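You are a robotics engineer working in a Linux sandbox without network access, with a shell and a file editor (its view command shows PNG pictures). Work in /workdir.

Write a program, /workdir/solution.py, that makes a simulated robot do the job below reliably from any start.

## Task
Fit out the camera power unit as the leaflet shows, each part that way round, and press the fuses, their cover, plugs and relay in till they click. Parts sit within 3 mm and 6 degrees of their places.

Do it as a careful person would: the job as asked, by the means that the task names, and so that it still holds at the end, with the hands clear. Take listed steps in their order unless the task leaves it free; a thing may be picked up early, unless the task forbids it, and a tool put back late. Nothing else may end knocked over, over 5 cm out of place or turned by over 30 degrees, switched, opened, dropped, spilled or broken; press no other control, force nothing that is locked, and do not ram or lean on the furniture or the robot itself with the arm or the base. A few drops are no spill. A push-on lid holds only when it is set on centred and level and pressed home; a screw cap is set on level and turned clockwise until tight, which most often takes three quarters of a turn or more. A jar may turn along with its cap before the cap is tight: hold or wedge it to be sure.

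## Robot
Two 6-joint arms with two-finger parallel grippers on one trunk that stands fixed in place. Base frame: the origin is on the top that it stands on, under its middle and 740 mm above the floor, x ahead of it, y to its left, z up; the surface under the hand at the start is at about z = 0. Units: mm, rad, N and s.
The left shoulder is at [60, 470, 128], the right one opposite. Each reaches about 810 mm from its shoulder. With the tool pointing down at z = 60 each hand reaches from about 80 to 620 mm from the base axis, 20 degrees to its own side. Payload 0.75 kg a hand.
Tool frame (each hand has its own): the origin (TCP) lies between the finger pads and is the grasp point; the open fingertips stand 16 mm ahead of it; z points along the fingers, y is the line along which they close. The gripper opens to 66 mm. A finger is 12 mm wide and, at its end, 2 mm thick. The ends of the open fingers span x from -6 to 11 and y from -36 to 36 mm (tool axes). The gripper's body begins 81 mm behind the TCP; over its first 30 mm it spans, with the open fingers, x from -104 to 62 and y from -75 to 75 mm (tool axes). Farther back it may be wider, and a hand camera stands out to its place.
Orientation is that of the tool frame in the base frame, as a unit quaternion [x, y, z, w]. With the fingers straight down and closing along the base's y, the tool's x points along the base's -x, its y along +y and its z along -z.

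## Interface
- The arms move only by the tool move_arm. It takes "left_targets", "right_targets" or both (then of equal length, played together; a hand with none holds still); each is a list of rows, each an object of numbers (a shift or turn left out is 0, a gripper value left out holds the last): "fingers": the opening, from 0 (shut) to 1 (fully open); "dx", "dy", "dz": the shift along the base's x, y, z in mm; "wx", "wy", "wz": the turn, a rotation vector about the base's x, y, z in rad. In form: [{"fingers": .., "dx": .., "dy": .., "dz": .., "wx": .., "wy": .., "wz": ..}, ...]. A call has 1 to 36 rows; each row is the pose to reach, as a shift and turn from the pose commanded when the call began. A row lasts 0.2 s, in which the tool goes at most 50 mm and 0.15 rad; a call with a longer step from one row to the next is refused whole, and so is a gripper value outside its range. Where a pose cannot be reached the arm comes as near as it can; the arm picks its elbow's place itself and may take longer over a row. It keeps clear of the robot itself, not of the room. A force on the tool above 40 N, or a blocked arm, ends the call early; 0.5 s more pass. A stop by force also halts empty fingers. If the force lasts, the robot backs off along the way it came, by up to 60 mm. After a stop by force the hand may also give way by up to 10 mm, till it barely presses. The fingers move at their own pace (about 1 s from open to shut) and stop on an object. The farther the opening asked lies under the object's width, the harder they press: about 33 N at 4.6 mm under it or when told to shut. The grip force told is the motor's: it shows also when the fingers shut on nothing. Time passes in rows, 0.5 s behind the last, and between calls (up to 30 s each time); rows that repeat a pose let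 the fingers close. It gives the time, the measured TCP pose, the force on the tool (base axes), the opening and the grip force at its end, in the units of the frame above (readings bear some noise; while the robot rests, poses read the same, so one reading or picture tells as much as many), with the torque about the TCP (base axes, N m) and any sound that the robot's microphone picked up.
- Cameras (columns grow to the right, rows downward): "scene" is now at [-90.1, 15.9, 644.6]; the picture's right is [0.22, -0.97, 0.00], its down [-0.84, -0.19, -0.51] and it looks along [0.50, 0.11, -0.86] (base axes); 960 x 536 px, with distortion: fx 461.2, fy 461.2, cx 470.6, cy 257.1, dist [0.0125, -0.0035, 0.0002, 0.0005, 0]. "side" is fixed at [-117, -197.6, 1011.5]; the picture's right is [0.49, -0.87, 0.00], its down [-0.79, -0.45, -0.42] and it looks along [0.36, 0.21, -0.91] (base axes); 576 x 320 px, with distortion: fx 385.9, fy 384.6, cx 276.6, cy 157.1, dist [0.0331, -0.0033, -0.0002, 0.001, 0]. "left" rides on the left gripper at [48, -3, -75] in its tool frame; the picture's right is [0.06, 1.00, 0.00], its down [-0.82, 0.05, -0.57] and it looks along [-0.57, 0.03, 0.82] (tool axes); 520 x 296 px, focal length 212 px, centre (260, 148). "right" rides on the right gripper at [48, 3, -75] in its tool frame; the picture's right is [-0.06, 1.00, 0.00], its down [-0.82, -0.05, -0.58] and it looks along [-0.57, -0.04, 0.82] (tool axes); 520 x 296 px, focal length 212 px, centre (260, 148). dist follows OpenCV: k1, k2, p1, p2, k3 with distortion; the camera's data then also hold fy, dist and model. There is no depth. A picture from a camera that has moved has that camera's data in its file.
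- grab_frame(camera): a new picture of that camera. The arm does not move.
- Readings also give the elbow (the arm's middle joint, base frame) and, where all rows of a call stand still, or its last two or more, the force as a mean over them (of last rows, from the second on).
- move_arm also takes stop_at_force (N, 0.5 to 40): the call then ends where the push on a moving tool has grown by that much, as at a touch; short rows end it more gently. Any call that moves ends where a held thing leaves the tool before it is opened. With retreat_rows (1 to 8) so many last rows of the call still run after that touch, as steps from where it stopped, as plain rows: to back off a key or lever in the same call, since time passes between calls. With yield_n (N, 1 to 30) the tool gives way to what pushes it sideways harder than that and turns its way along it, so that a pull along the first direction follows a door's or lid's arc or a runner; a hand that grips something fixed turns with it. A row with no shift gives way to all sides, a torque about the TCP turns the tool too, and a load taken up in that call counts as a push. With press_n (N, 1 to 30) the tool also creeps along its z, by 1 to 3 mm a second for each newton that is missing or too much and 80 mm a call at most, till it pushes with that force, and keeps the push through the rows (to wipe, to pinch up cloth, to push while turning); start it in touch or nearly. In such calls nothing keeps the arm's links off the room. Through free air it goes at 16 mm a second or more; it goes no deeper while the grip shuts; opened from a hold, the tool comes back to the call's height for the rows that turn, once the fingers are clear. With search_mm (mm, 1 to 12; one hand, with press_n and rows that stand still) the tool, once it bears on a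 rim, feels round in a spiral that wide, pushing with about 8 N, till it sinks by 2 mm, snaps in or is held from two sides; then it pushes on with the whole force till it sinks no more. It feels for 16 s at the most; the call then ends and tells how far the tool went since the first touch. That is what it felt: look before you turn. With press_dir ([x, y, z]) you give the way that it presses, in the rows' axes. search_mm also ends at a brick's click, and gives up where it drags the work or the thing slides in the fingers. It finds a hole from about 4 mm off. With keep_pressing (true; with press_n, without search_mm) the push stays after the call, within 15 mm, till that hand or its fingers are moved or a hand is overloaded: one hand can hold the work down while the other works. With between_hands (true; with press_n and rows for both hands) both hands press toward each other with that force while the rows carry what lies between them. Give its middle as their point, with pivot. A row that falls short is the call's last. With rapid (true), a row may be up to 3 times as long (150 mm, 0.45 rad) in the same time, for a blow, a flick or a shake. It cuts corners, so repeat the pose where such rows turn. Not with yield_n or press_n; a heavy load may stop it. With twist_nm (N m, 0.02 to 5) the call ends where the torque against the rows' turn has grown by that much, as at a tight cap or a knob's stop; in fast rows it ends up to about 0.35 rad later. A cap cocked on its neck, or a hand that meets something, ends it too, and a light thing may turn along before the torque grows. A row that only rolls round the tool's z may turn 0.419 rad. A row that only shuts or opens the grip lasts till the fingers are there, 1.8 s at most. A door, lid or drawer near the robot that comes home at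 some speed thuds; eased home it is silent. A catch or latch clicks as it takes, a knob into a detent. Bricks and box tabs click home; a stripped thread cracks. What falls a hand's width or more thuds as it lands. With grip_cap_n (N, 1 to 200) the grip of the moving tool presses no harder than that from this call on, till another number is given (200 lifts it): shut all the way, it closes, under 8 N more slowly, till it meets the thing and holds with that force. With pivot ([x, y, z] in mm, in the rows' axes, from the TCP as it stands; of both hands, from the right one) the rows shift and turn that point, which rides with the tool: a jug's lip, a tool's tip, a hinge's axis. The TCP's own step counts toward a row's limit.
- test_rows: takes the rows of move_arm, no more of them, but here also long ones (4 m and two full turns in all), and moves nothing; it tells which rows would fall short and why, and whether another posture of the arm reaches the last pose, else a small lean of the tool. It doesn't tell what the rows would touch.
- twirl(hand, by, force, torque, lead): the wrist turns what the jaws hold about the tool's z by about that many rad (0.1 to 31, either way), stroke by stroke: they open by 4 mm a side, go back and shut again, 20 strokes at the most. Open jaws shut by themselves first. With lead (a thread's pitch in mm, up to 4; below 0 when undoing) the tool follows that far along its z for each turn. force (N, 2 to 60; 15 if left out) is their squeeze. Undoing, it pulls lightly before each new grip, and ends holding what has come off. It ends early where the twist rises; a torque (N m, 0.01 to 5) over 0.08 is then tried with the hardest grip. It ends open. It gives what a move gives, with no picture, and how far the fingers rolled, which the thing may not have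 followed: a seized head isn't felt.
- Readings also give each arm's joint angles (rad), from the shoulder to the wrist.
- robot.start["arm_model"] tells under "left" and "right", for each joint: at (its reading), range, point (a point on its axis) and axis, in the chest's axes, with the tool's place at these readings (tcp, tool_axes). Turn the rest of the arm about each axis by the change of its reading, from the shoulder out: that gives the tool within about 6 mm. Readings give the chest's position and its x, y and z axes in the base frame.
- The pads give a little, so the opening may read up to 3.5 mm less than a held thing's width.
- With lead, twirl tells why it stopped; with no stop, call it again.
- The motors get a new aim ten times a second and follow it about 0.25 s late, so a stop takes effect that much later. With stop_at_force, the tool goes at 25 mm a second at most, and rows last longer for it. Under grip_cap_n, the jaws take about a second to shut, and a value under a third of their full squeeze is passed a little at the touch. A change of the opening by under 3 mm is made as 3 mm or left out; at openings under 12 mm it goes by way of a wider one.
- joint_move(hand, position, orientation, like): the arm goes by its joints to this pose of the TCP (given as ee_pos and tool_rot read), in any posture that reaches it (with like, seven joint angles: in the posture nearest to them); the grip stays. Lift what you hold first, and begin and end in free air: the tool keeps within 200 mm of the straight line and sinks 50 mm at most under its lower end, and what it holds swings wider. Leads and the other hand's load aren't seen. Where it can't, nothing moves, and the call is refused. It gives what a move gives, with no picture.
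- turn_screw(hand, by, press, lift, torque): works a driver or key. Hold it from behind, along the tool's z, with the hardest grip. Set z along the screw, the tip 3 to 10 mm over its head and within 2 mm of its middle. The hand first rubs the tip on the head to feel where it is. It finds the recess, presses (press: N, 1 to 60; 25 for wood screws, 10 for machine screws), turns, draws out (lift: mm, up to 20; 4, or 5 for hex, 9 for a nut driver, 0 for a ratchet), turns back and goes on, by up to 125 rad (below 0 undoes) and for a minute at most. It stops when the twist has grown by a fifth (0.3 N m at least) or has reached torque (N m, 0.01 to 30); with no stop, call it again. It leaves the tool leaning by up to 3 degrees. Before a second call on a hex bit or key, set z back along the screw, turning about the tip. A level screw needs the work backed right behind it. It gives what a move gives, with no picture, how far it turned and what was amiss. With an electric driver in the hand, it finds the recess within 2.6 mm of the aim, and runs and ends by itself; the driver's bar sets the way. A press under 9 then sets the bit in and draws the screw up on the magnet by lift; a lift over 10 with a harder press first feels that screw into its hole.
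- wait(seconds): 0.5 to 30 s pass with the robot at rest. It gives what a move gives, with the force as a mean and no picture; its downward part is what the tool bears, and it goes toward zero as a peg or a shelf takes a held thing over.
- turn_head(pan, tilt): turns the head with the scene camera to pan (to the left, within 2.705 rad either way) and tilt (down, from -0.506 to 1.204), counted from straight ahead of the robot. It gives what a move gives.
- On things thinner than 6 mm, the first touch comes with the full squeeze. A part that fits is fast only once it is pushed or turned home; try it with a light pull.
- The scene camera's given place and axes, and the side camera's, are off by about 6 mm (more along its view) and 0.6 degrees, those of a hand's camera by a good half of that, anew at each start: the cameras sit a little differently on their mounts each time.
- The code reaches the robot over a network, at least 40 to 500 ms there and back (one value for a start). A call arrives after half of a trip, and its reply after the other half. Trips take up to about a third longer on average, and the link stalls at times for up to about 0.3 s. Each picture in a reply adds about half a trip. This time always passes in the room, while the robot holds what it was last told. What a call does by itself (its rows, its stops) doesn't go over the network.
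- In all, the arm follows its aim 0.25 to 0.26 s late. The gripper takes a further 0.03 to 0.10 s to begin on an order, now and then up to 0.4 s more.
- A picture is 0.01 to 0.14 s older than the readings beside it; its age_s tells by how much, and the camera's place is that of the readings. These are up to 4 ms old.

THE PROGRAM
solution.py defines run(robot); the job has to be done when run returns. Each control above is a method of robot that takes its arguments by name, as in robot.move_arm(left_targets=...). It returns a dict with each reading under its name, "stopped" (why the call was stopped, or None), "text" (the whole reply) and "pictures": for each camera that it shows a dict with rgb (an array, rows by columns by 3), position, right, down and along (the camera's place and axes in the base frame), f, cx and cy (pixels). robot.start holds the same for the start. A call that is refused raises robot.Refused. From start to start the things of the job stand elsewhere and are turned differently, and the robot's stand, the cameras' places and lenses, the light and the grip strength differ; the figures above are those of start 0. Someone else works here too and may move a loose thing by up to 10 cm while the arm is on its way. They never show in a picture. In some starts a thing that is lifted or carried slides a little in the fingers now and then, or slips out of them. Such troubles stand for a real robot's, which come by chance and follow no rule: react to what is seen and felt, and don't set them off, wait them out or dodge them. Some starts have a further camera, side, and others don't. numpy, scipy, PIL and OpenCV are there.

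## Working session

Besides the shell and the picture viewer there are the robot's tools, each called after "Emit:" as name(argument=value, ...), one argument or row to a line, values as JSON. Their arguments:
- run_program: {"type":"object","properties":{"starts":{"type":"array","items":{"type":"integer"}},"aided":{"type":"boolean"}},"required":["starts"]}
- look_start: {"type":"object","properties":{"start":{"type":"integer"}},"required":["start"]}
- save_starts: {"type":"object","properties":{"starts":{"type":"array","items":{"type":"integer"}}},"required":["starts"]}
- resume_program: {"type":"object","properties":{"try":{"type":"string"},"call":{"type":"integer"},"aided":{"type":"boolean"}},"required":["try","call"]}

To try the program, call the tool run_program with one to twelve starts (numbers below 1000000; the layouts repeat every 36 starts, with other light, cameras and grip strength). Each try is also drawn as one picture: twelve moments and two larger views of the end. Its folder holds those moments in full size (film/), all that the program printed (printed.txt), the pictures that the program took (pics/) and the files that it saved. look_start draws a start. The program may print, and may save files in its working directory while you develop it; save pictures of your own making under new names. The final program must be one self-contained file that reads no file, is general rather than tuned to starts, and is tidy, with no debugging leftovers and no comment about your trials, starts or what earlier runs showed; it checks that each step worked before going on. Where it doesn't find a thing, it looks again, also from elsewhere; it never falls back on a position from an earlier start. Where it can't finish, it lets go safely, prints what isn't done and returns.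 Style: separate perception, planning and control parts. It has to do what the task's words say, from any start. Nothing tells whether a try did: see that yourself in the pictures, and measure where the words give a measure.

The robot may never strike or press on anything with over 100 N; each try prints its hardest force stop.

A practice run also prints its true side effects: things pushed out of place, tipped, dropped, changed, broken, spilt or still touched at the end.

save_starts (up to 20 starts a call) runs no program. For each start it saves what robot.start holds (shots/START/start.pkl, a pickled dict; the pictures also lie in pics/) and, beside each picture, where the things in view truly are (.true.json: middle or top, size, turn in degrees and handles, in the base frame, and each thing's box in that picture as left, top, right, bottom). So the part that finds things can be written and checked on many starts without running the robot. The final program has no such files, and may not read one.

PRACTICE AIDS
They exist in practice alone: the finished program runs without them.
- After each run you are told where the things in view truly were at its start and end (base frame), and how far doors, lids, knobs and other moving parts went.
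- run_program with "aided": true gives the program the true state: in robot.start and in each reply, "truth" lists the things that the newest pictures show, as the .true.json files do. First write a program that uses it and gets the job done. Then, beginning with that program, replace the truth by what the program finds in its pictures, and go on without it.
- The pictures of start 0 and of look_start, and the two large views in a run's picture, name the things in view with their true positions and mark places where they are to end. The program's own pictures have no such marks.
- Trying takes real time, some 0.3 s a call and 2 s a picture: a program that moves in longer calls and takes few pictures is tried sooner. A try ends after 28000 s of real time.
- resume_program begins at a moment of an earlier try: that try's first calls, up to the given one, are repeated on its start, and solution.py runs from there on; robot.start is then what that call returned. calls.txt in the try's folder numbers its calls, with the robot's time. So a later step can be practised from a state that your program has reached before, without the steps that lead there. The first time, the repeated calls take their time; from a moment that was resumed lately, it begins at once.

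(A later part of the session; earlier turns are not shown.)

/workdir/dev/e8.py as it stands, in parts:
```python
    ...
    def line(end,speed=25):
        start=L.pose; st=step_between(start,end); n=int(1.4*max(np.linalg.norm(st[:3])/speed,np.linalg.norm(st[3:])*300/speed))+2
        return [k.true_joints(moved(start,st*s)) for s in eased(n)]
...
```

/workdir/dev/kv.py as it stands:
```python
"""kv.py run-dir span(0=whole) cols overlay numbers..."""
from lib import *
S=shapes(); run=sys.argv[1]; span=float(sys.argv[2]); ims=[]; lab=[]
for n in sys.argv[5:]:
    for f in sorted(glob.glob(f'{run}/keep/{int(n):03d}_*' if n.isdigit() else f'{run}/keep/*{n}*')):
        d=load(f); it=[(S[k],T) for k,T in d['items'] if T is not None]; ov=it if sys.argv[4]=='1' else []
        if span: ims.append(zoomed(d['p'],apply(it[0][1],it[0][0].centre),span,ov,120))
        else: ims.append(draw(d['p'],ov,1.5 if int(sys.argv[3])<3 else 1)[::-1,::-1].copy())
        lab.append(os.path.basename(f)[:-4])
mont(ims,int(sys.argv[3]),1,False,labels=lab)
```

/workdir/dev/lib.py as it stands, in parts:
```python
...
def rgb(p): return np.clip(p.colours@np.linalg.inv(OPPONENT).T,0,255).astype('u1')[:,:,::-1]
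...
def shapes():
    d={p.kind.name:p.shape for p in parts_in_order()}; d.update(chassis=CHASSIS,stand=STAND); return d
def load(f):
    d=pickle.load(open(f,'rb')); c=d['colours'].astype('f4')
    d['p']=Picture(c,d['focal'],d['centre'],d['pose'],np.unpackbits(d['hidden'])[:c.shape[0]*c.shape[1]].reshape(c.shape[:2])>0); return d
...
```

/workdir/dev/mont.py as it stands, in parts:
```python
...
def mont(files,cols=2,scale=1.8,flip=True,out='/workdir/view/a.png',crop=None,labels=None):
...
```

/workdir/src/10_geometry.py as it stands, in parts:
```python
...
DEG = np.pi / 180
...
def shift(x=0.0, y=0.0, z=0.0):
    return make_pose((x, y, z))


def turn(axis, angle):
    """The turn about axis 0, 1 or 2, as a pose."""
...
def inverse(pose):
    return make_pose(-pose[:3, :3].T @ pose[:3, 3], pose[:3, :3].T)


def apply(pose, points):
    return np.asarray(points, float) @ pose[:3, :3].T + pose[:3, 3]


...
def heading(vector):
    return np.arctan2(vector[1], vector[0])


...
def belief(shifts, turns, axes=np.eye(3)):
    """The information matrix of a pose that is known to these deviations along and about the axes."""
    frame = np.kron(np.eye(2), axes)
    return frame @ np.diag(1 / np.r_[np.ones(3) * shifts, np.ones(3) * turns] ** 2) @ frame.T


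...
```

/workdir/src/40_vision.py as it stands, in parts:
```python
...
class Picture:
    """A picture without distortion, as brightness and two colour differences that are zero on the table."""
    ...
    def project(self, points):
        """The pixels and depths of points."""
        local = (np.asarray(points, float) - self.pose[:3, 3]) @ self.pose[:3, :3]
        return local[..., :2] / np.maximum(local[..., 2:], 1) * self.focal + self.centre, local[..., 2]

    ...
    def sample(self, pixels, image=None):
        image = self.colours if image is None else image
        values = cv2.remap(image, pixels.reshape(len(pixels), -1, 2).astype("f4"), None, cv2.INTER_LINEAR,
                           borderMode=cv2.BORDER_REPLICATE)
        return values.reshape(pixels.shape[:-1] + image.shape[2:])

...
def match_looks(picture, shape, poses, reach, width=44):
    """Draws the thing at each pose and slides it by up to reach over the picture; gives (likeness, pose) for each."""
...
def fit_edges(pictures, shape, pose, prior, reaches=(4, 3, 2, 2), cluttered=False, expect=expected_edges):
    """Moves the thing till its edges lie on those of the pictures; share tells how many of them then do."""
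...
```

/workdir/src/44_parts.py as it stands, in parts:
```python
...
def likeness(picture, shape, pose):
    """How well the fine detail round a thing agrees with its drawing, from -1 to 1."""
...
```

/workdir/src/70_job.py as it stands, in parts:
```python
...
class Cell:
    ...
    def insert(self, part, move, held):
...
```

```bash
cd /workdir && sed -i 's/^STIFFNESS = .*/STIFFNESS = np.array([147.0, 240.0, 290.0, 72.0, 105.0, 9.0])/' src/60_control.py && cat > dev/t3.py <<'E'
from lib import *
S=shapes(); O=pickle.load(open('dev/crops.pkl','rb'))
nm={'output plug':'plug','blue relay':'relay'}
out=[]
for o in O:
    n=nm.get(o['name'],o['name'])
    if n not in S or S[n].size.max()>50: continue
    c=o['p']; p=Picture(c[0].astype('f4'),*c[1:]); sh=S[n]
    # four quarter turns about the vertical, body kept in place
    best=[]
    for k in range(4):
        b=(sh.low[0]+sh.high[0])/2; T=o['T']@shift(*b)@turn(0,k*np.pi/2)@shift(*-b)
        T=max(match_looks(p,sh,[T],5),key=lambda m:m[0])[1]
        f=fit_edges([p],sh,T,belief(6,.1),(4,3,2,2)); best.append((likeness(p,sh,f.pose),f.pose,f.share))
    out.append(dict(n=n,o=o,best=best))
    b=max(best,key=lambda b:b[0]); out[-1]['d']=(heading(b[1][:3,2])/DEG-o['yaw'])%360
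for k in('fuse','plug','relay'): print(k,sorted(int(o['d']) for o in out if k in o['n']))
pickle.dump(out,open('dev/t3.pkl','wb'))
E
python3 dev/t3.py
```

```text
fuse [0, 0, 0, 0, 0, 0, 0, 0, 1, 1, 1, 1, 3, 14, 15, 61, 88, 97, 133, 149, 164, 170, 171, 171, 171, 172, 176, 176, 176, 177, 177, 177, 178, 178, 178, 178, 178, 179, 179, 179, 179, 179, 179, 179, 179, 180, 180, 180, 180, 180, 180, 180, 180, 180, 180, 180, 180, 180, 180, 180, 181, 181, 181, 181, 181, 181, 181, 181, 181, 181, 181, 182, 182, 184, 184, 185, 185, 185, 195, 195, 196, 275, 359, 359]
plug [9, 33, 255, 260, 261, 265, 266, 267, 267, 267, 267, 268, 268, 268, 268, 268, 269, 269, 269, 269, 270, 270, 270, 270, 270, 270, 270, 270, 270, 270, 270, 270, 270, 270, 271, 271, 271, 271, 271, 272, 272, 273, 273]
relay [3, 115, 179, 179, 179, 179, 179, 180, 180, 180, 180, 181, 181, 181, 183, 191, 210, 210, 211, 222, 292, 359, 359, 359]
```

```bash
cd /workdir && python3 dev/kv.py runs/013_start0 0 3 1 11 12 13 15 16 19 25 29 88
```

```text
(no output)
```

View /workdir/view/a.png

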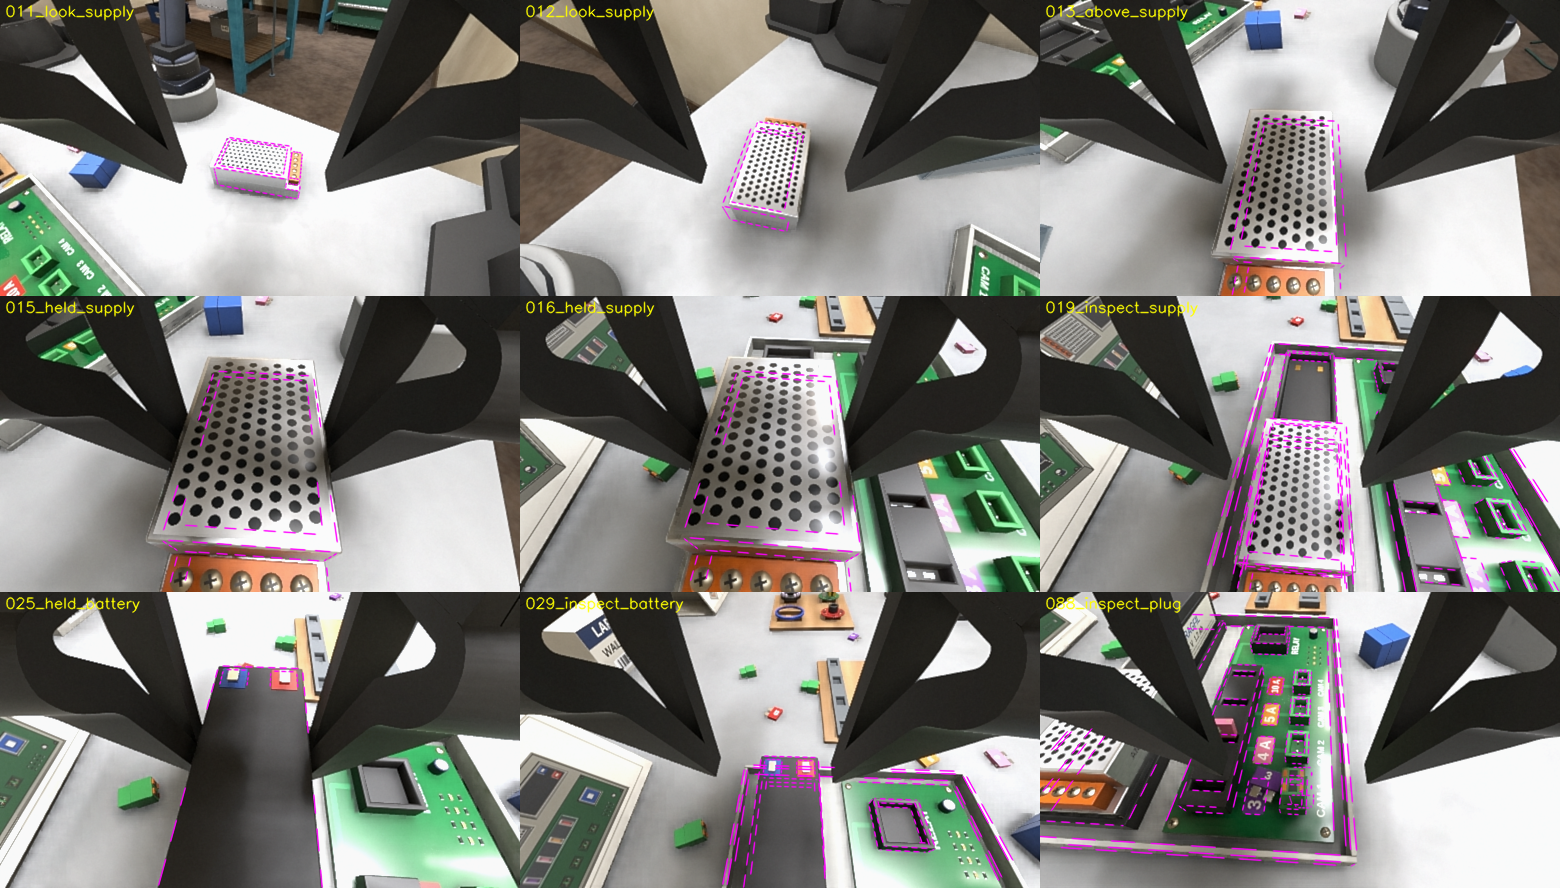

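```bash
cd /workdir && cat >> dev/lib.py <<'E'
def rectify(p,T,xr,yr,h,s=6,axes=(0,1,2),step=10):
    X,Y=np.meshgrid(np.arange(xr[0],xr[1],1/s),np.arange(yr[1],yr[0],-1/s)); P=np.zeros(X.shape+(3,)); P[...,axes[0]]=X; P[...,axes[1]]=Y; P[...,axes[2]]=h
    a=rgb(Picture(p.sample(p.project(apply(T,P))[0]),1,0,None)).copy()
    if step:
        for x in range(int(np.ceil(xr[0]/step))*step,int(xr[1]),step): cv2.line(a,(int((x-xr[0])*s),0),(int((x-xr[0])*s),8),(255,0,255),1); cv2.putText(a,str(x),(int((x-xr[0])*s)-8,a.shape[0]-3),0,.35,(255,0,255))
        for y in range(int(np.ceil(yr[0]/step))*step,int(yr[1]),step): cv2.line(a,(0,int((yr[1]-y)*s)),(8,int((yr[1]-y)*s)),(255,0,255),1); cv2.putText(a,str(y),(10,int((yr[1]-y)*s)+4),0,.35,(255,0,255))
    return a
E
python3 - <<'E'
import sys; sys.path.insert(0,'/workdir/dev')
from lib import *
g=lambda n:load(glob.glob(f'/workdir/runs/013_start0/keep/{n:03d}_*')[0])
T0=shift(58.6,181.6)@turn(2,-68*DEG)@turn(2,np.pi)
d=g(19); C=dict(d['items'])['chassis']; Ts=C@shift(56.1,60,6)@turn(2,np.pi/2)
ims=[rectify(d['p'],Ts,(-58,58),(-33,33),34),rectify(g(13)['p'],T0,(-58,58),(-33,33),34),rectify(g(11)['p'],T0,(-58,58),(-33,33),26)]
for n in (88,105):
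  d=g(n); C=dict(d['items'])['chassis']; Ts=C@shift(56.1,60,6)@turn(2,np.pi/2)
ims.append(rectify(d['p'],Ts,(-58,58),(-33,33),26))
ims.append(rectify(g(11)['p'],T0,(-58,58),(-10,45),-26,axes=(0,2,1))); ims.append(rectify(g(11)['p'],T0,(-58,58),(-10,45),26,axes=(0,2,1)))
print(apply(inverse(T0),g(11)['pose'][:3,3]),apply(inverse(Ts),d['pose'][:3,3]))
mont(ims,2,1,False,labels=['']*6)
E
```

```text
[  34.68 -160.15  209.97] [ 39.78 127.75 143.03]
```

View /workdir/view/a.png

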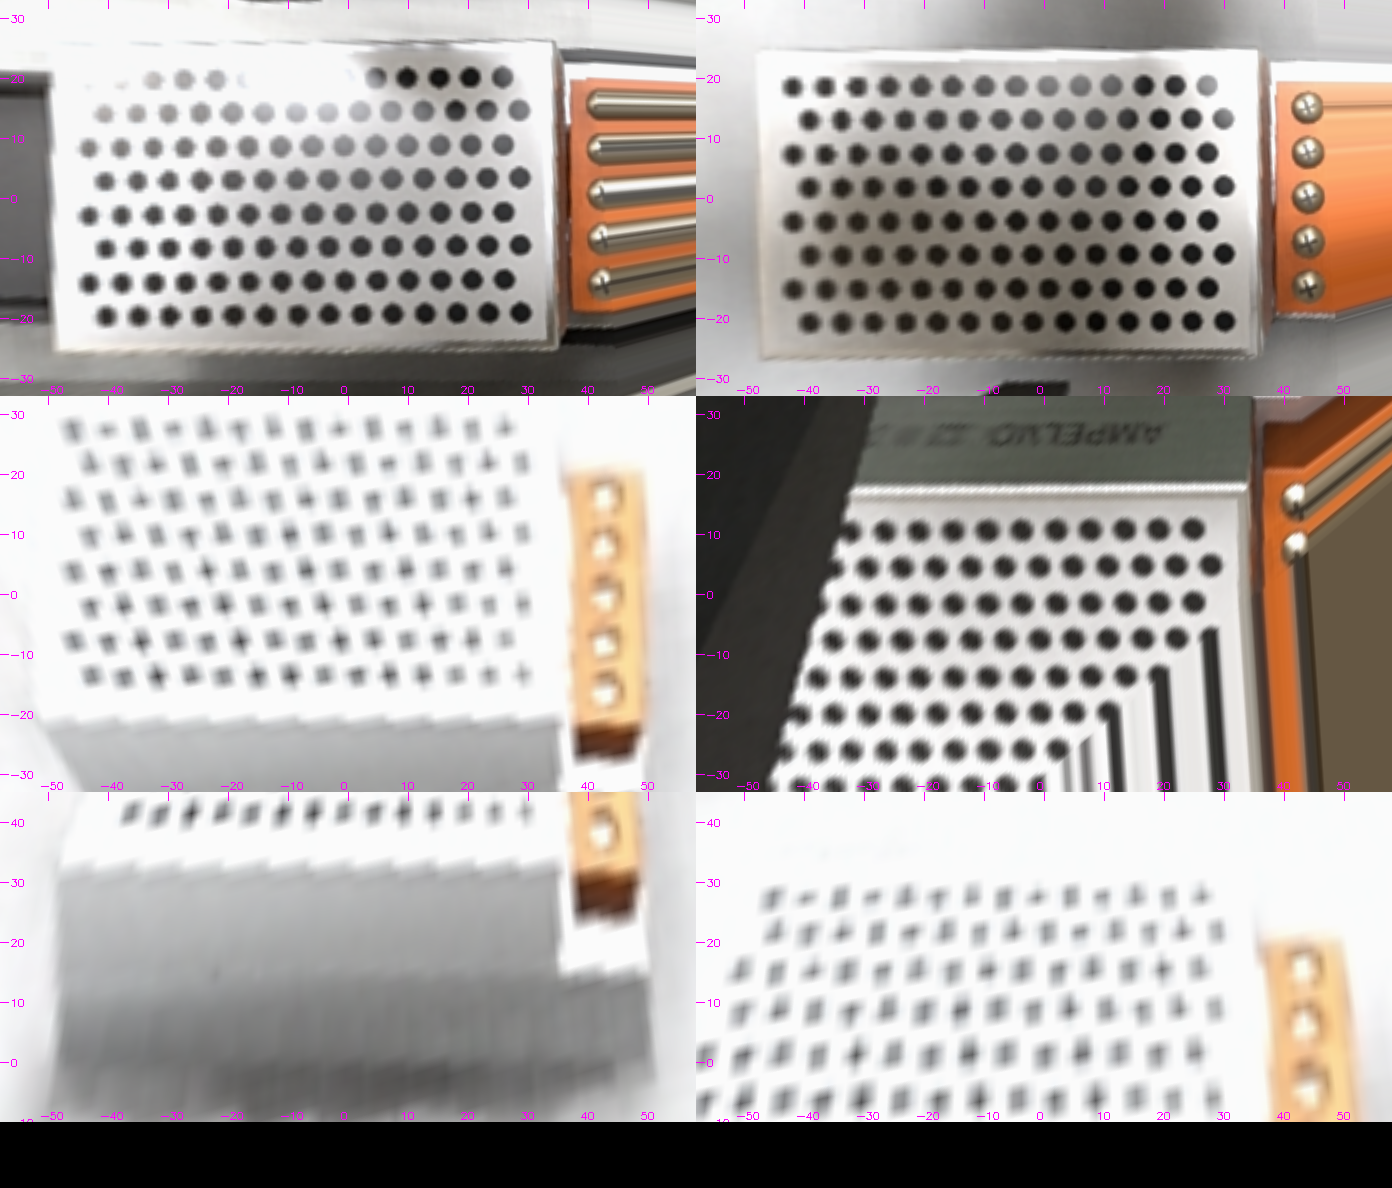

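```bash
cd /workdir && python3 - <<'E'
import sys; sys.path.insert(0,'/workdir/dev')
from lib import *
g=lambda n:load(glob.glob(f'/workdir/runs/013_start0/keep/{n:03d}_*')[0])
ims=[];lab=[]
def side(n,half,top,hx,s):
    d=g(n); T=d['items'][0][1]; cam=apply(inverse(T),d['pose'][:3,3])
    ims.append(rectify(d['p'],T,(-half,half),(-4,top+4),np.sign(cam[0])*hx,s,(1,2,0),5)); lab.append(str(n))
def topv(n,hy,hx,z,s):
    d=g(n); T=d['items'][0][1]; ims.append(rectify(d['p'],T,(-hy,hy),(-hx,hx),z,s,(1,0,2),5)); lab.append(str(n))
side(42,13,19,2.5,10); side(43,13,19,2.5,10); side(74,13,23,6,9); side(109,19,36,14,6); topv(48,13,13,19,10)
topv(61,13,13,19,10); topv(79,13,13,22,10); topv(97,13,13,22,10); topv(114,19,19,36,7)
d=g(22); ims.append(rectify(d['p'],d['items'][0][1],(10,56),(-24,24),52,5.5,step=10)); lab.append('bat')
mont(ims,5,1,False,labels=lab)
E
```

```text
(no output)
```

View /workdir/view/a.png

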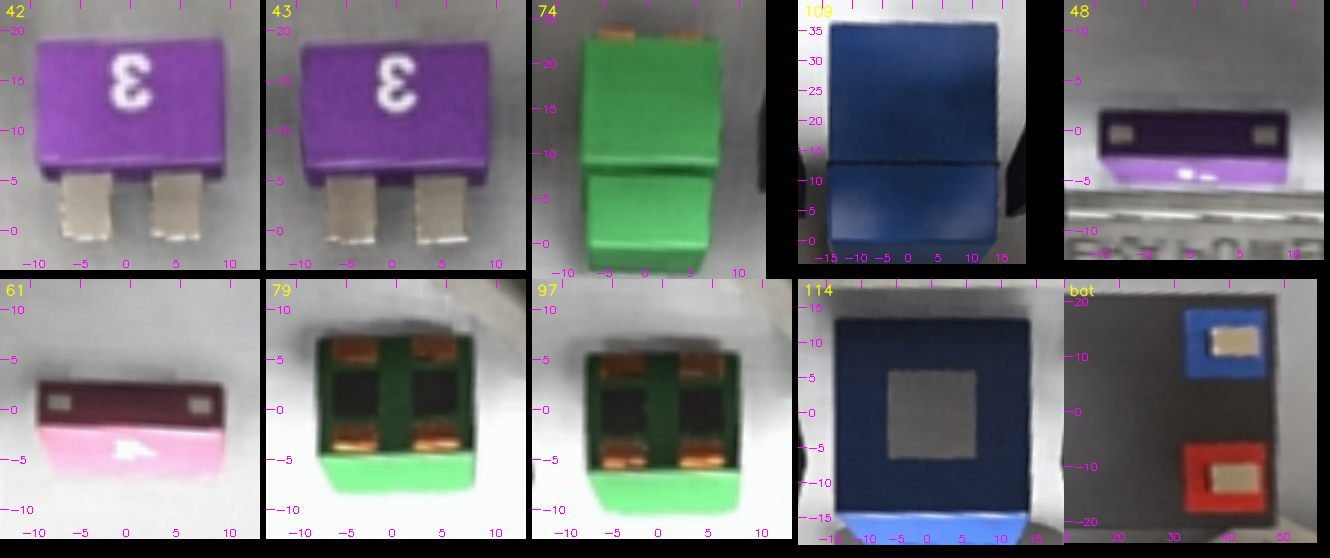

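```bash
cd /workdir && wc -l src/*.py dev/*.py && cat src/10_geometry.py src/20_kinematics.py src/30_shapes.py
```

```text
    83 src/10_geometry.py
    85 src/20_kinematics.py
   176 src/30_shapes.py
   215 src/40_vision.py
    97 src/42_hand.py
    63 src/44_parts.py
   196 src/50_planning.py
   140 src/52_grips.py
   127 src/60_control.py
   215 src/70_job.py
    26 dev/an1.py
    29 dev/an2.py
    10 dev/an3.py
    47 dev/an4.py
    21 dev/an5.py
    44 dev/ba1.py
    51 dev/ba2.py
    27 dev/crops.py
    15 dev/crops2.py
    38 dev/devtools.py
    46 dev/e10.py
    21 dev/e5.py
    20 dev/e6.py
    22 dev/e7.py
    22 dev/e8.py
    34 dev/e9.py
    17 dev/ex1.py
    40 dev/ex2.py
    35 dev/ex3.py
    35 dev/ex4.py
    39 dev/ex_base.py
    36 dev/ex_view.py
    50 dev/fing.py
    36 dev/kin0.py
    10 dev/kv.py
    38 dev/lib.py
    18 dev/mont.py
    15 dev/rect.py
    17 dev/t1.py
    16 dev/t2.py
    18 dev/t3.py
    93 dev/track0.py
    27 dev/truthworld.py
  2410 total
"""Fits out the camera power unit: supply, battery, fuses, fuse cover, plugs and relay.

The file is made of five parts: geometry and models, perception, planning, control, and the job.
Lengths are in mm and angles in rad; a pose is a 4 x 4 matrix, in the base frame unless said otherwise.
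"""
from dataclasses import dataclass, field

import cv2
import numpy as np
from scipy.optimize import least_squares
from scipy.spatial.transform import Rotation

cv2.setNumThreads(1)
DEG = np.pi / 180


# ======================================================================================
# Geometry and models
# ======================================================================================

def make_pose(position=(0, 0, 0), rotation=None):
    pose = np.eye(4)
    pose[:3, 3] = position
    if rotation is not None:
        pose[:3, :3] = rotation
    return pose


def shift(x=0.0, y=0.0, z=0.0):
    return make_pose((x, y, z))


def turn(axis, angle):
    """The turn about axis 0, 1 or 2, as a pose."""
    pose, (i, j) = np.eye(4), ((axis + 1) % 3, (axis + 2) % 3)
    pose[i, i] = pose[j, j] = np.cos(angle)
    pose[j, i] = np.sin(angle)
    pose[i, j] = -pose[j, i]
    return pose


def inverse(pose):
    return make_pose(-pose[:3, :3].T @ pose[:3, 3], pose[:3, :3].T)


def apply(pose, points):
    return np.asarray(points, float) @ pose[:3, :3].T + pose[:3, 3]


def moved(pose, step):
    """The pose after a shift and a turn about its own origin, both in base axes."""
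    return make_pose(pose[:3, 3] + step[:3], cv2.Rodrigues(np.array(step[3:], float))[0] @ pose[:3, :3])


def step_between(start, end):
    """The step with which `moved` takes start to end."""
    return np.r_[end[:3, 3] - start[:3, 3], Rotation.from_matrix(end[:3, :3] @ start[:3, :3].T).as_rotvec()]


def heading(vector):
    return np.arctan2(vector[1], vector[0])


def unit(vector):
    return vector / np.maximum(np.linalg.norm(vector, axis=-1, keepdims=True), 1e-9)


def skew(v):
    return np.array([[0, -v[2], v[1]], [v[2], 0, -v[0]], [-v[1], v[0], 0]])


def belief(shifts, turns, axes=np.eye(3)):
    """The information matrix of a pose that is known to these deviations along and about the axes."""
    frame = np.kron(np.eye(2), axes)
    return frame @ np.diag(1 / np.r_[np.ones(3) * shifts, np.ones(3) * turns] ** 2) @ frame.T


def eased(rows):
    return (1 - np.cos(np.linspace(0, np.pi, rows + 1)[1:])) / 2


DOWN = turn(1, np.pi)


JOINT_LIMITS = np.array([[-3.05, 3.05], [-1.8, 1.22], [0.035, 3.1], [-3.05, 3.05], [-1.83, 2.19], [-3.05, 3.05]])
UPPER_ARM, FOREARM, HAND = np.array([59.55, 0.0, 300.0]), 300.0, 199.74
FLANGE = turn(1, np.pi / 2)
FULL_GAP = 66.0


class Kinematics:
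    """One arm: where its motors say the tool is, and where the tool truly is once the errors are known.

    The errors are six joint offsets, the give of four joints under gravity, a step of the
    tool on the wrist and a step of the arm's foot.
    """

    ERROR_SIZES = np.r_[0.03, 0.03, 0.03, 0.06, 0.05, 0.06, 0.001, 0.002, 0.008, 0.008,
                        1.0, 1.0, 1.5, 0.006, 0.006, 0.006, 1.0, 1.0, 1.0, 0.002, 0.002, 0.002]
    USUAL_ERRORS = np.r_[np.zeros(6), 0.0, -0.002, -0.007, -0.005, np.zeros(12)]

    def __init__(self, side):
        self.sign = -1 if side == "left" else 1
        self.foot = shift(60.0, -470.0 * self.sign, 127.9)
        along, right = unit(np.array([-0.575, -0.0342 * self.sign, 0.8175])), np.array([-0.06 * self.sign, 0.998, 0.0])
        right = unit(right - along * (right @ along))
        self.read_mount = make_pose((48.0, 2.8 * self.sign, -74.9 + 0.6 * (self.sign > 0)),
                                    np.c_[right, np.cross(along, right), along])
        self.mount = self.read_mount
        self.errors = self.USUAL_ERRORS

    def frames(self, q):
        """The poses of the six joints and of the tool."""
        steps = (turn(2, self.sign * q[0]), turn(1, q[1]), shift(*UPPER_ARM) @ turn(1, q[2] - np.pi / 2),
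                 shift(FOREARM) @ turn(0, self.sign * q[3]), turn(1, q[4]), turn(0, self.sign * q[5]),
                 shift(HAND) @ FLANGE)
        frames = [self.foot @ steps[0]]
        for step in steps[1:]:
            frames.append(frames[-1] @ step)
        return frames

    def read_pose(self, q):
        return self.frames(q)[-1]

    def jacobian(self, q):
        frames = np.array(self.frames(q))
        axes = frames[range(6), :3, (2, 1, 1, 0, 1, 0)] * np.array([self.sign, 1, 1, self.sign, 1, self.sign])[:, None]
        return np.c_[np.cross(axes, frames[6, :3, 3] - frames[:6, :3, 3]), axes].T

    def read_joints(self, pose):
        """The joint angles, elbow up and wrist bent down, at which this pose is read; None out of reach."""
        wrist = pose[:3, 3] - HAND * pose[:3, 2] - self.foot[:3, 3]
        reach, upper, crook = np.linalg.norm(wrist), np.linalg.norm(UPPER_ARM), np.arctan2(UPPER_ARM[0], UPPER_ARM[2])
        if not 20 < reach < upper + FOREARM:
            return None
        shoulder = np.arccos(wrist[2] / reach) - crook
        shoulder -= np.arccos((upper ** 2 + reach ** 2 - FOREARM ** 2) / (2 * upper * reach))
        elbow = np.pi + crook - np.arccos((upper ** 2 + FOREARM ** 2 - reach ** 2) / (2 * upper * FOREARM))
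        hand = (turn(2, heading(wrist)) @ turn(1, shoulder + elbow - np.pi / 2)).T @ pose @ FLANGE.T
        return np.array([self.sign * heading(wrist), shoulder, elbow, self.sign * np.arctan2(hand[1, 0], -hand[2, 0]),
                         np.arccos(np.clip(hand[0, 0], -1, 1)), self.sign * np.arctan2(hand[0, 1], hand[0, 2])])

    @staticmethod
    def weight_torques(q):
        """About what gravity puts on each joint, in N m."""
        slope = q[1] + q[2] - np.pi / 2
        to_elbow, to_wrist = 0.3 * np.sin(q[1]) + 0.06 * np.cos(q[1]), 0.3 * np.cos(slope)
        hand = 0.79 * (np.cos(slope) * np.cos(q[4]) - np.sin(slope) * np.cos(q[3]) * np.sin(q[4]))
        roll = -0.79 * np.cos(slope) * np.sin(q[3]) * np.sin(q[4])
        pitch = 0.79 * (np.cos(slope) * np.cos(q[3]) * np.cos(q[4]) - np.sin(slope) * np.sin(q[4]))
        return np.array([0.0, 23.3 * to_elbow + 13.7 * to_wrist + hand, 13.7 * to_wrist + hand, roll, pitch, 0.0])

    def _joint_errors(self, q, errors):
        return errors[:6] + np.r_[0, errors[6:10], 0] * self.weight_torques(q)

    def true_pose(self, q, errors=None):
        errors = self.errors if errors is None else errors
        arm = inverse(self.foot) @ self.read_pose(q + self._joint_errors(q, errors))
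        return moved(self.foot, errors[16:]) @ arm @ moved(np.eye(4), errors[10:16])

    def true_joints(self, pose):
        """The joint readings at which the tool truly has this pose; None out of reach."""
        arm = inverse(moved(self.foot, self.errors[16:])) @ pose @ inverse(moved(np.eye(4), self.errors[10:16]))
        q = self.read_joints(self.foot @ arm)
        if q is None:
            return None
        return q - self._joint_errors(q - self._joint_errors(q, self.errors), self.errors)


TABLE, WHITE, STEEL, BLACK = (185, 185, 185), (235, 235, 232), (190, 188, 178), (62, 62, 64)
GREEN, ORANGE, BLUE, RED = (70, 180, 85), (235, 120, 35), (50, 100, 205), (215, 45, 45)
WOOD = (215, 165, 115)
FUSE_COLOURS = {"purple": (140, 70, 195), "pink": (235, 120, 165), "orange": (235, 140, 50), "red": RED}
OPPONENT = np.array([[0.2, 0.2, 0.2], [0.7, -0.7, 0.0], [0.4, 0.4, -0.8]])


class Shape:
    """A thing as a set of coloured boxes, with points spread along the boxes' edges."""

    def __init__(self, boxes, spacing=3.0):
        self.low, self.high, colours = (np.array(column, float) for column in zip(*boxes))
        self.colours = colours @ OPPONENT.T
        self.bounds = np.array([self.low.min(0), self.high.max(0)])
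        self.centre, self.size = self.bounds.mean(0), self.bounds[1] - self.bounds[0]
        self.corners = self.bounds[np.indices((2, 2, 2)).reshape(3, -1).T, range(3)]
        points, tangents = [], []
        for low, high in zip(self.low, self.high):
            size = high - low
            for axis in np.flatnonzero(size > 3):
                count = max(1, round((size[axis] - 2) / (spacing * (1 + size[axis] / 40))))
                length, (i, j) = (size[axis] - 2) / count, ((axis + 1) % 3, (axis + 2) % 3)
                for u in {high[i], low[i] if size[i] > 0.3 else high[i]}:
                    for v in {high[j], low[j] if size[j] > 0.3 else high[j]}:
                        line = np.empty((count, 3))
                        line[:, i], line[:, j], line[:, axis] = u, v, low[axis] + 1 + (np.arange(count) + 0.5) * length
                        points.append(line)
                        tangents.append(np.tile(np.eye(3)[axis] * length / 2, (count, 1)))
        self.points, self.tangents = np.vstack(points), np.vstack(tangents)

    def cast(self, origin, rays):
        """For each ray: how far it gets, the box that it meets and the axis of that face."""
        slopes = (1 / np.where(abs(rays) < 1e-9, 1e-9, rays)).astype("f4").T[:, :, None]
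        first = slopes * (self.low - origin).astype("f4").T[:, None]
        second = slopes * (self.high - origin).astype("f4").T[:, None]
        entries = np.minimum(first, second)
        depth = entries.max(0)
        depth[(depth > np.maximum(first, second).min(0)) | (depth < 0)] = np.inf
        each, nearest = np.arange(len(rays)), depth.argmin(1)
        return depth[each, nearest], nearest, entries[:, each, nearest].argmax(0)

    def distances(self, points):
        beyond = np.maximum(self.low - points[:, None], points[:, None] - self.high)
        return (np.linalg.norm(np.maximum(beyond, 0), axis=2) + np.minimum(beyond.max(2), 0)).min(1)


def resting(shape, rotation):
    """The pose of a thing that rests on the table over the origin, turned like this."""
    pose = rotation @ shift(*-shape.centre)
    return shift(z=-apply(pose, shape.corners)[:, 2].min()) @ pose


def box(x, y, size_x, size_y, bottom, top, colour):
    return [((x - size_x / 2, y - size_y / 2, bottom), (x + size_x / 2, y + size_y / 2, top), colour)]


def pocket(x, y, size_x, size_y, wall, bottom, floor, top, colour):
    boxes = box(x, y, size_x, size_y, bottom, floor, np.multiply(colour, 0.85))
    for side in (-0.5, 0.5):
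        boxes += box(x + side * (size_x + wall), y, wall, size_y + 2 * wall, bottom, top, colour)
        boxes += box(x, y + side * (size_y + wall), size_x, wall, bottom, top, colour)
    return boxes


CHANNELS = (91.0, 57.0, 23.0, -11.0)


def chassis_shape():
    board = 10.5
    boxes = pocket(0, 0, 194, 244, 3, 0, 5.6, 18, (222, 220, 210)) + box(-41, 0, 97.6, 229.6, 9, board, (45, 125, 65))
    boxes += pocket(56.1, 60, 52.7, 99.6, 4.1, 5, 8, 16, BLACK) + pocket(56.1, -60, 43.6, 97.4, 4.1, 5, 8, 16, BLACK)
    boxes += pocket(-30, -76, 28.7, 28.7, 3.5, board, 14.1, 22.4, BLACK)
    boxes += box(-28, 40, 3, 126, board, 22.6, BLACK) + box(-4, 40, 3, 126, board, 22.6, BLACK)
    boxes += box(-16, 40, 21, 124, board, 12.6, (35, 35, 35))
    ends = [103.0] + [y + side for y in CHANNELS for side in (3.1, -3.1)] + [-23.0]
    for left, right in zip(ends[::2], ends[1::2]):
        boxes += box(-16, (left + right) / 2, 21, left - right, board, 22.6, BLACK)
    for y, colour in zip(CHANNELS, FUSE_COLOURS.values()):
        boxes += box(-42, y, 12.9, 22.9, board, board + 0.1, colour)
        boxes += pocket(-66, y, 9.8, 15.1, 2.6, board, 12.6, 20.6, (95, 195, 105))
    return Shape(boxes, 3.6)


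def stand_shape():
    boxes = box(0, 0, 110, 160, 0, 6, WOOD)
    return Shape(boxes + box(-22, 0, 27, 150, 6, 15, (135, 137, 140)) + box(30, 0, 17, 150, 6, 15, (135, 137, 140)))


def fuse_shape(colour):
    boxes = box(0, 0, 5, 19, 6.5, 19, colour) + box(0, 0, 5.1, 2.9, 11.5, 17, np.add(colour, WHITE) / 2)
    return Shape(boxes + box(0, -4.6, 0.8, 5.2, 0, 6.5, STEEL) + box(0, 4.6, 0.8, 5.2, 0, 6.5, STEEL), 2.0)


def plug_shape():
    boxes = box(0, 0, 12, 16, 8, 22, GREEN) + box(0, 0, 9, 14, 0, 8, GREEN)
    for y in (-3.8, 3.8):
        boxes += box(0, y, 4, 4.5, 22, 22.1, (30, 30, 30))
        boxes += box(-4, y, 2.5, 4.5, 22, 23, ORANGE) + box(4, y, 2.5, 4.5, 22, 23, ORANGE)
    return Shape(boxes, 2.0)


def relay_shape():
    boxes = box(0, 0, 28, 28, 0, 36, BLUE) + box(0, 0, 28.1, 28.1, 11.6, 12.4, (15, 20, 40))
    return Shape(boxes + box(0, 0, 14, 14, 36, 36.1, WHITE), 2.5)


def supply_shape():
    boxes = box(-8, 0, 83, 52, 0, 34, WHITE) + box(41.5, 0, 16, 52, 0, 16, WHITE)
    return Shape(boxes + box(-8, 0, 74, 44, 34, 34.1, (165, 165, 162)) + box(41.5, 3, 13, 42, 16, 27, ORANGE))


def battery_shape():
    boxes = box(0, 0, 97, 43, 0, 52, BLACK) + box(0, -21.5, 80, 0.2, 10, 42, WHITE)
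    return Shape(boxes + box(39, -12, 13, 13, 52, 52.2, RED) + box(39, 12, 13, 13, 52, 52.2, BLUE))


def cover_shape():
    return Shape(box(0, 0, 133, 34, 0, 28, (125, 150, 170)))


CHASSIS, STAND = chassis_shape(), stand_shape()
LEAFLET = Shape(box(60, 0, 120, 420, 0, 282, WHITE))
LEAFLET_LEAN = turn(1, 20 * DEG)
KIT_BOARD = Shape(box(0, 0, 160, 170, 0, 8, WOOD) + box(0, 0, 140, 150, 8, 30, (120, 100, 80)))



@dataclass(eq=False)
class Kind:
    """A kind of part. It stands on z = 0 of its own frame, and the first box of its shape is what is gripped."""
    name: str
    shape: Shape
    ways_round: int
    grip_depth: float
    rim: float
    entry: float
    click_force: float = 0.0

    @property
    def small(self):
        return self.shape.size.max() < 50


@dataclass(eq=False)
class Thing:
    shape: Shape
    pose: np.ndarray = None
    doubt: float = 0.0


@dataclass(eq=False)
class Part(Thing):
    kind: Kind = None
    seat: np.ndarray = None
    seated: bool = False
    done: bool = False


def parts_in_order():
    """The leaflet's steps: each part with its seat in the chassis.

    A kind's rim is how far above its seat a part first meets the chassis, and its entry how far
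    above its seat it may be let go.
    """
    def part(kind, x, y, z, degrees):
        return Part(kind.shape, kind=kind, seat=shift(x, y, z) @ turn(2, degrees * DEG))

    plug = Kind("plug", plug_shape(), 2, 10.5, 8.0, 4.0, 25.0)
    fuses = [Kind(f"{name} fuse", fuse_shape(colour), 2, 7.0, 10.0, 2.0, 25.0) for name, colour in FUSE_COLOURS.items()]
    return [part(Kind("supply", supply_shape(), 1, 18.0, 10.0, 0.0), 56.1, 60, 6, 90),
            part(Kind("battery", battery_shape(), 1, 22.0, 10.0, 0.0), 56.1, -60, 6, -90),
            *(part(fuse, -16, y, 12.6, 90) for fuse, y in zip(fuses, CHANNELS)),
            part(Kind("fuse cover", cover_shape(), 2, 14.0, 12.1, 4.0, 25.0), -16, 40, 10.5, 90),
            *(part(plug, -66, y, 12.6, 0) for y in CHANNELS),
            part(Kind("relay", relay_shape(), 4, 18.0, 8.3, 4.0, 25.0), -30, -76, 14.1, 0)]
```

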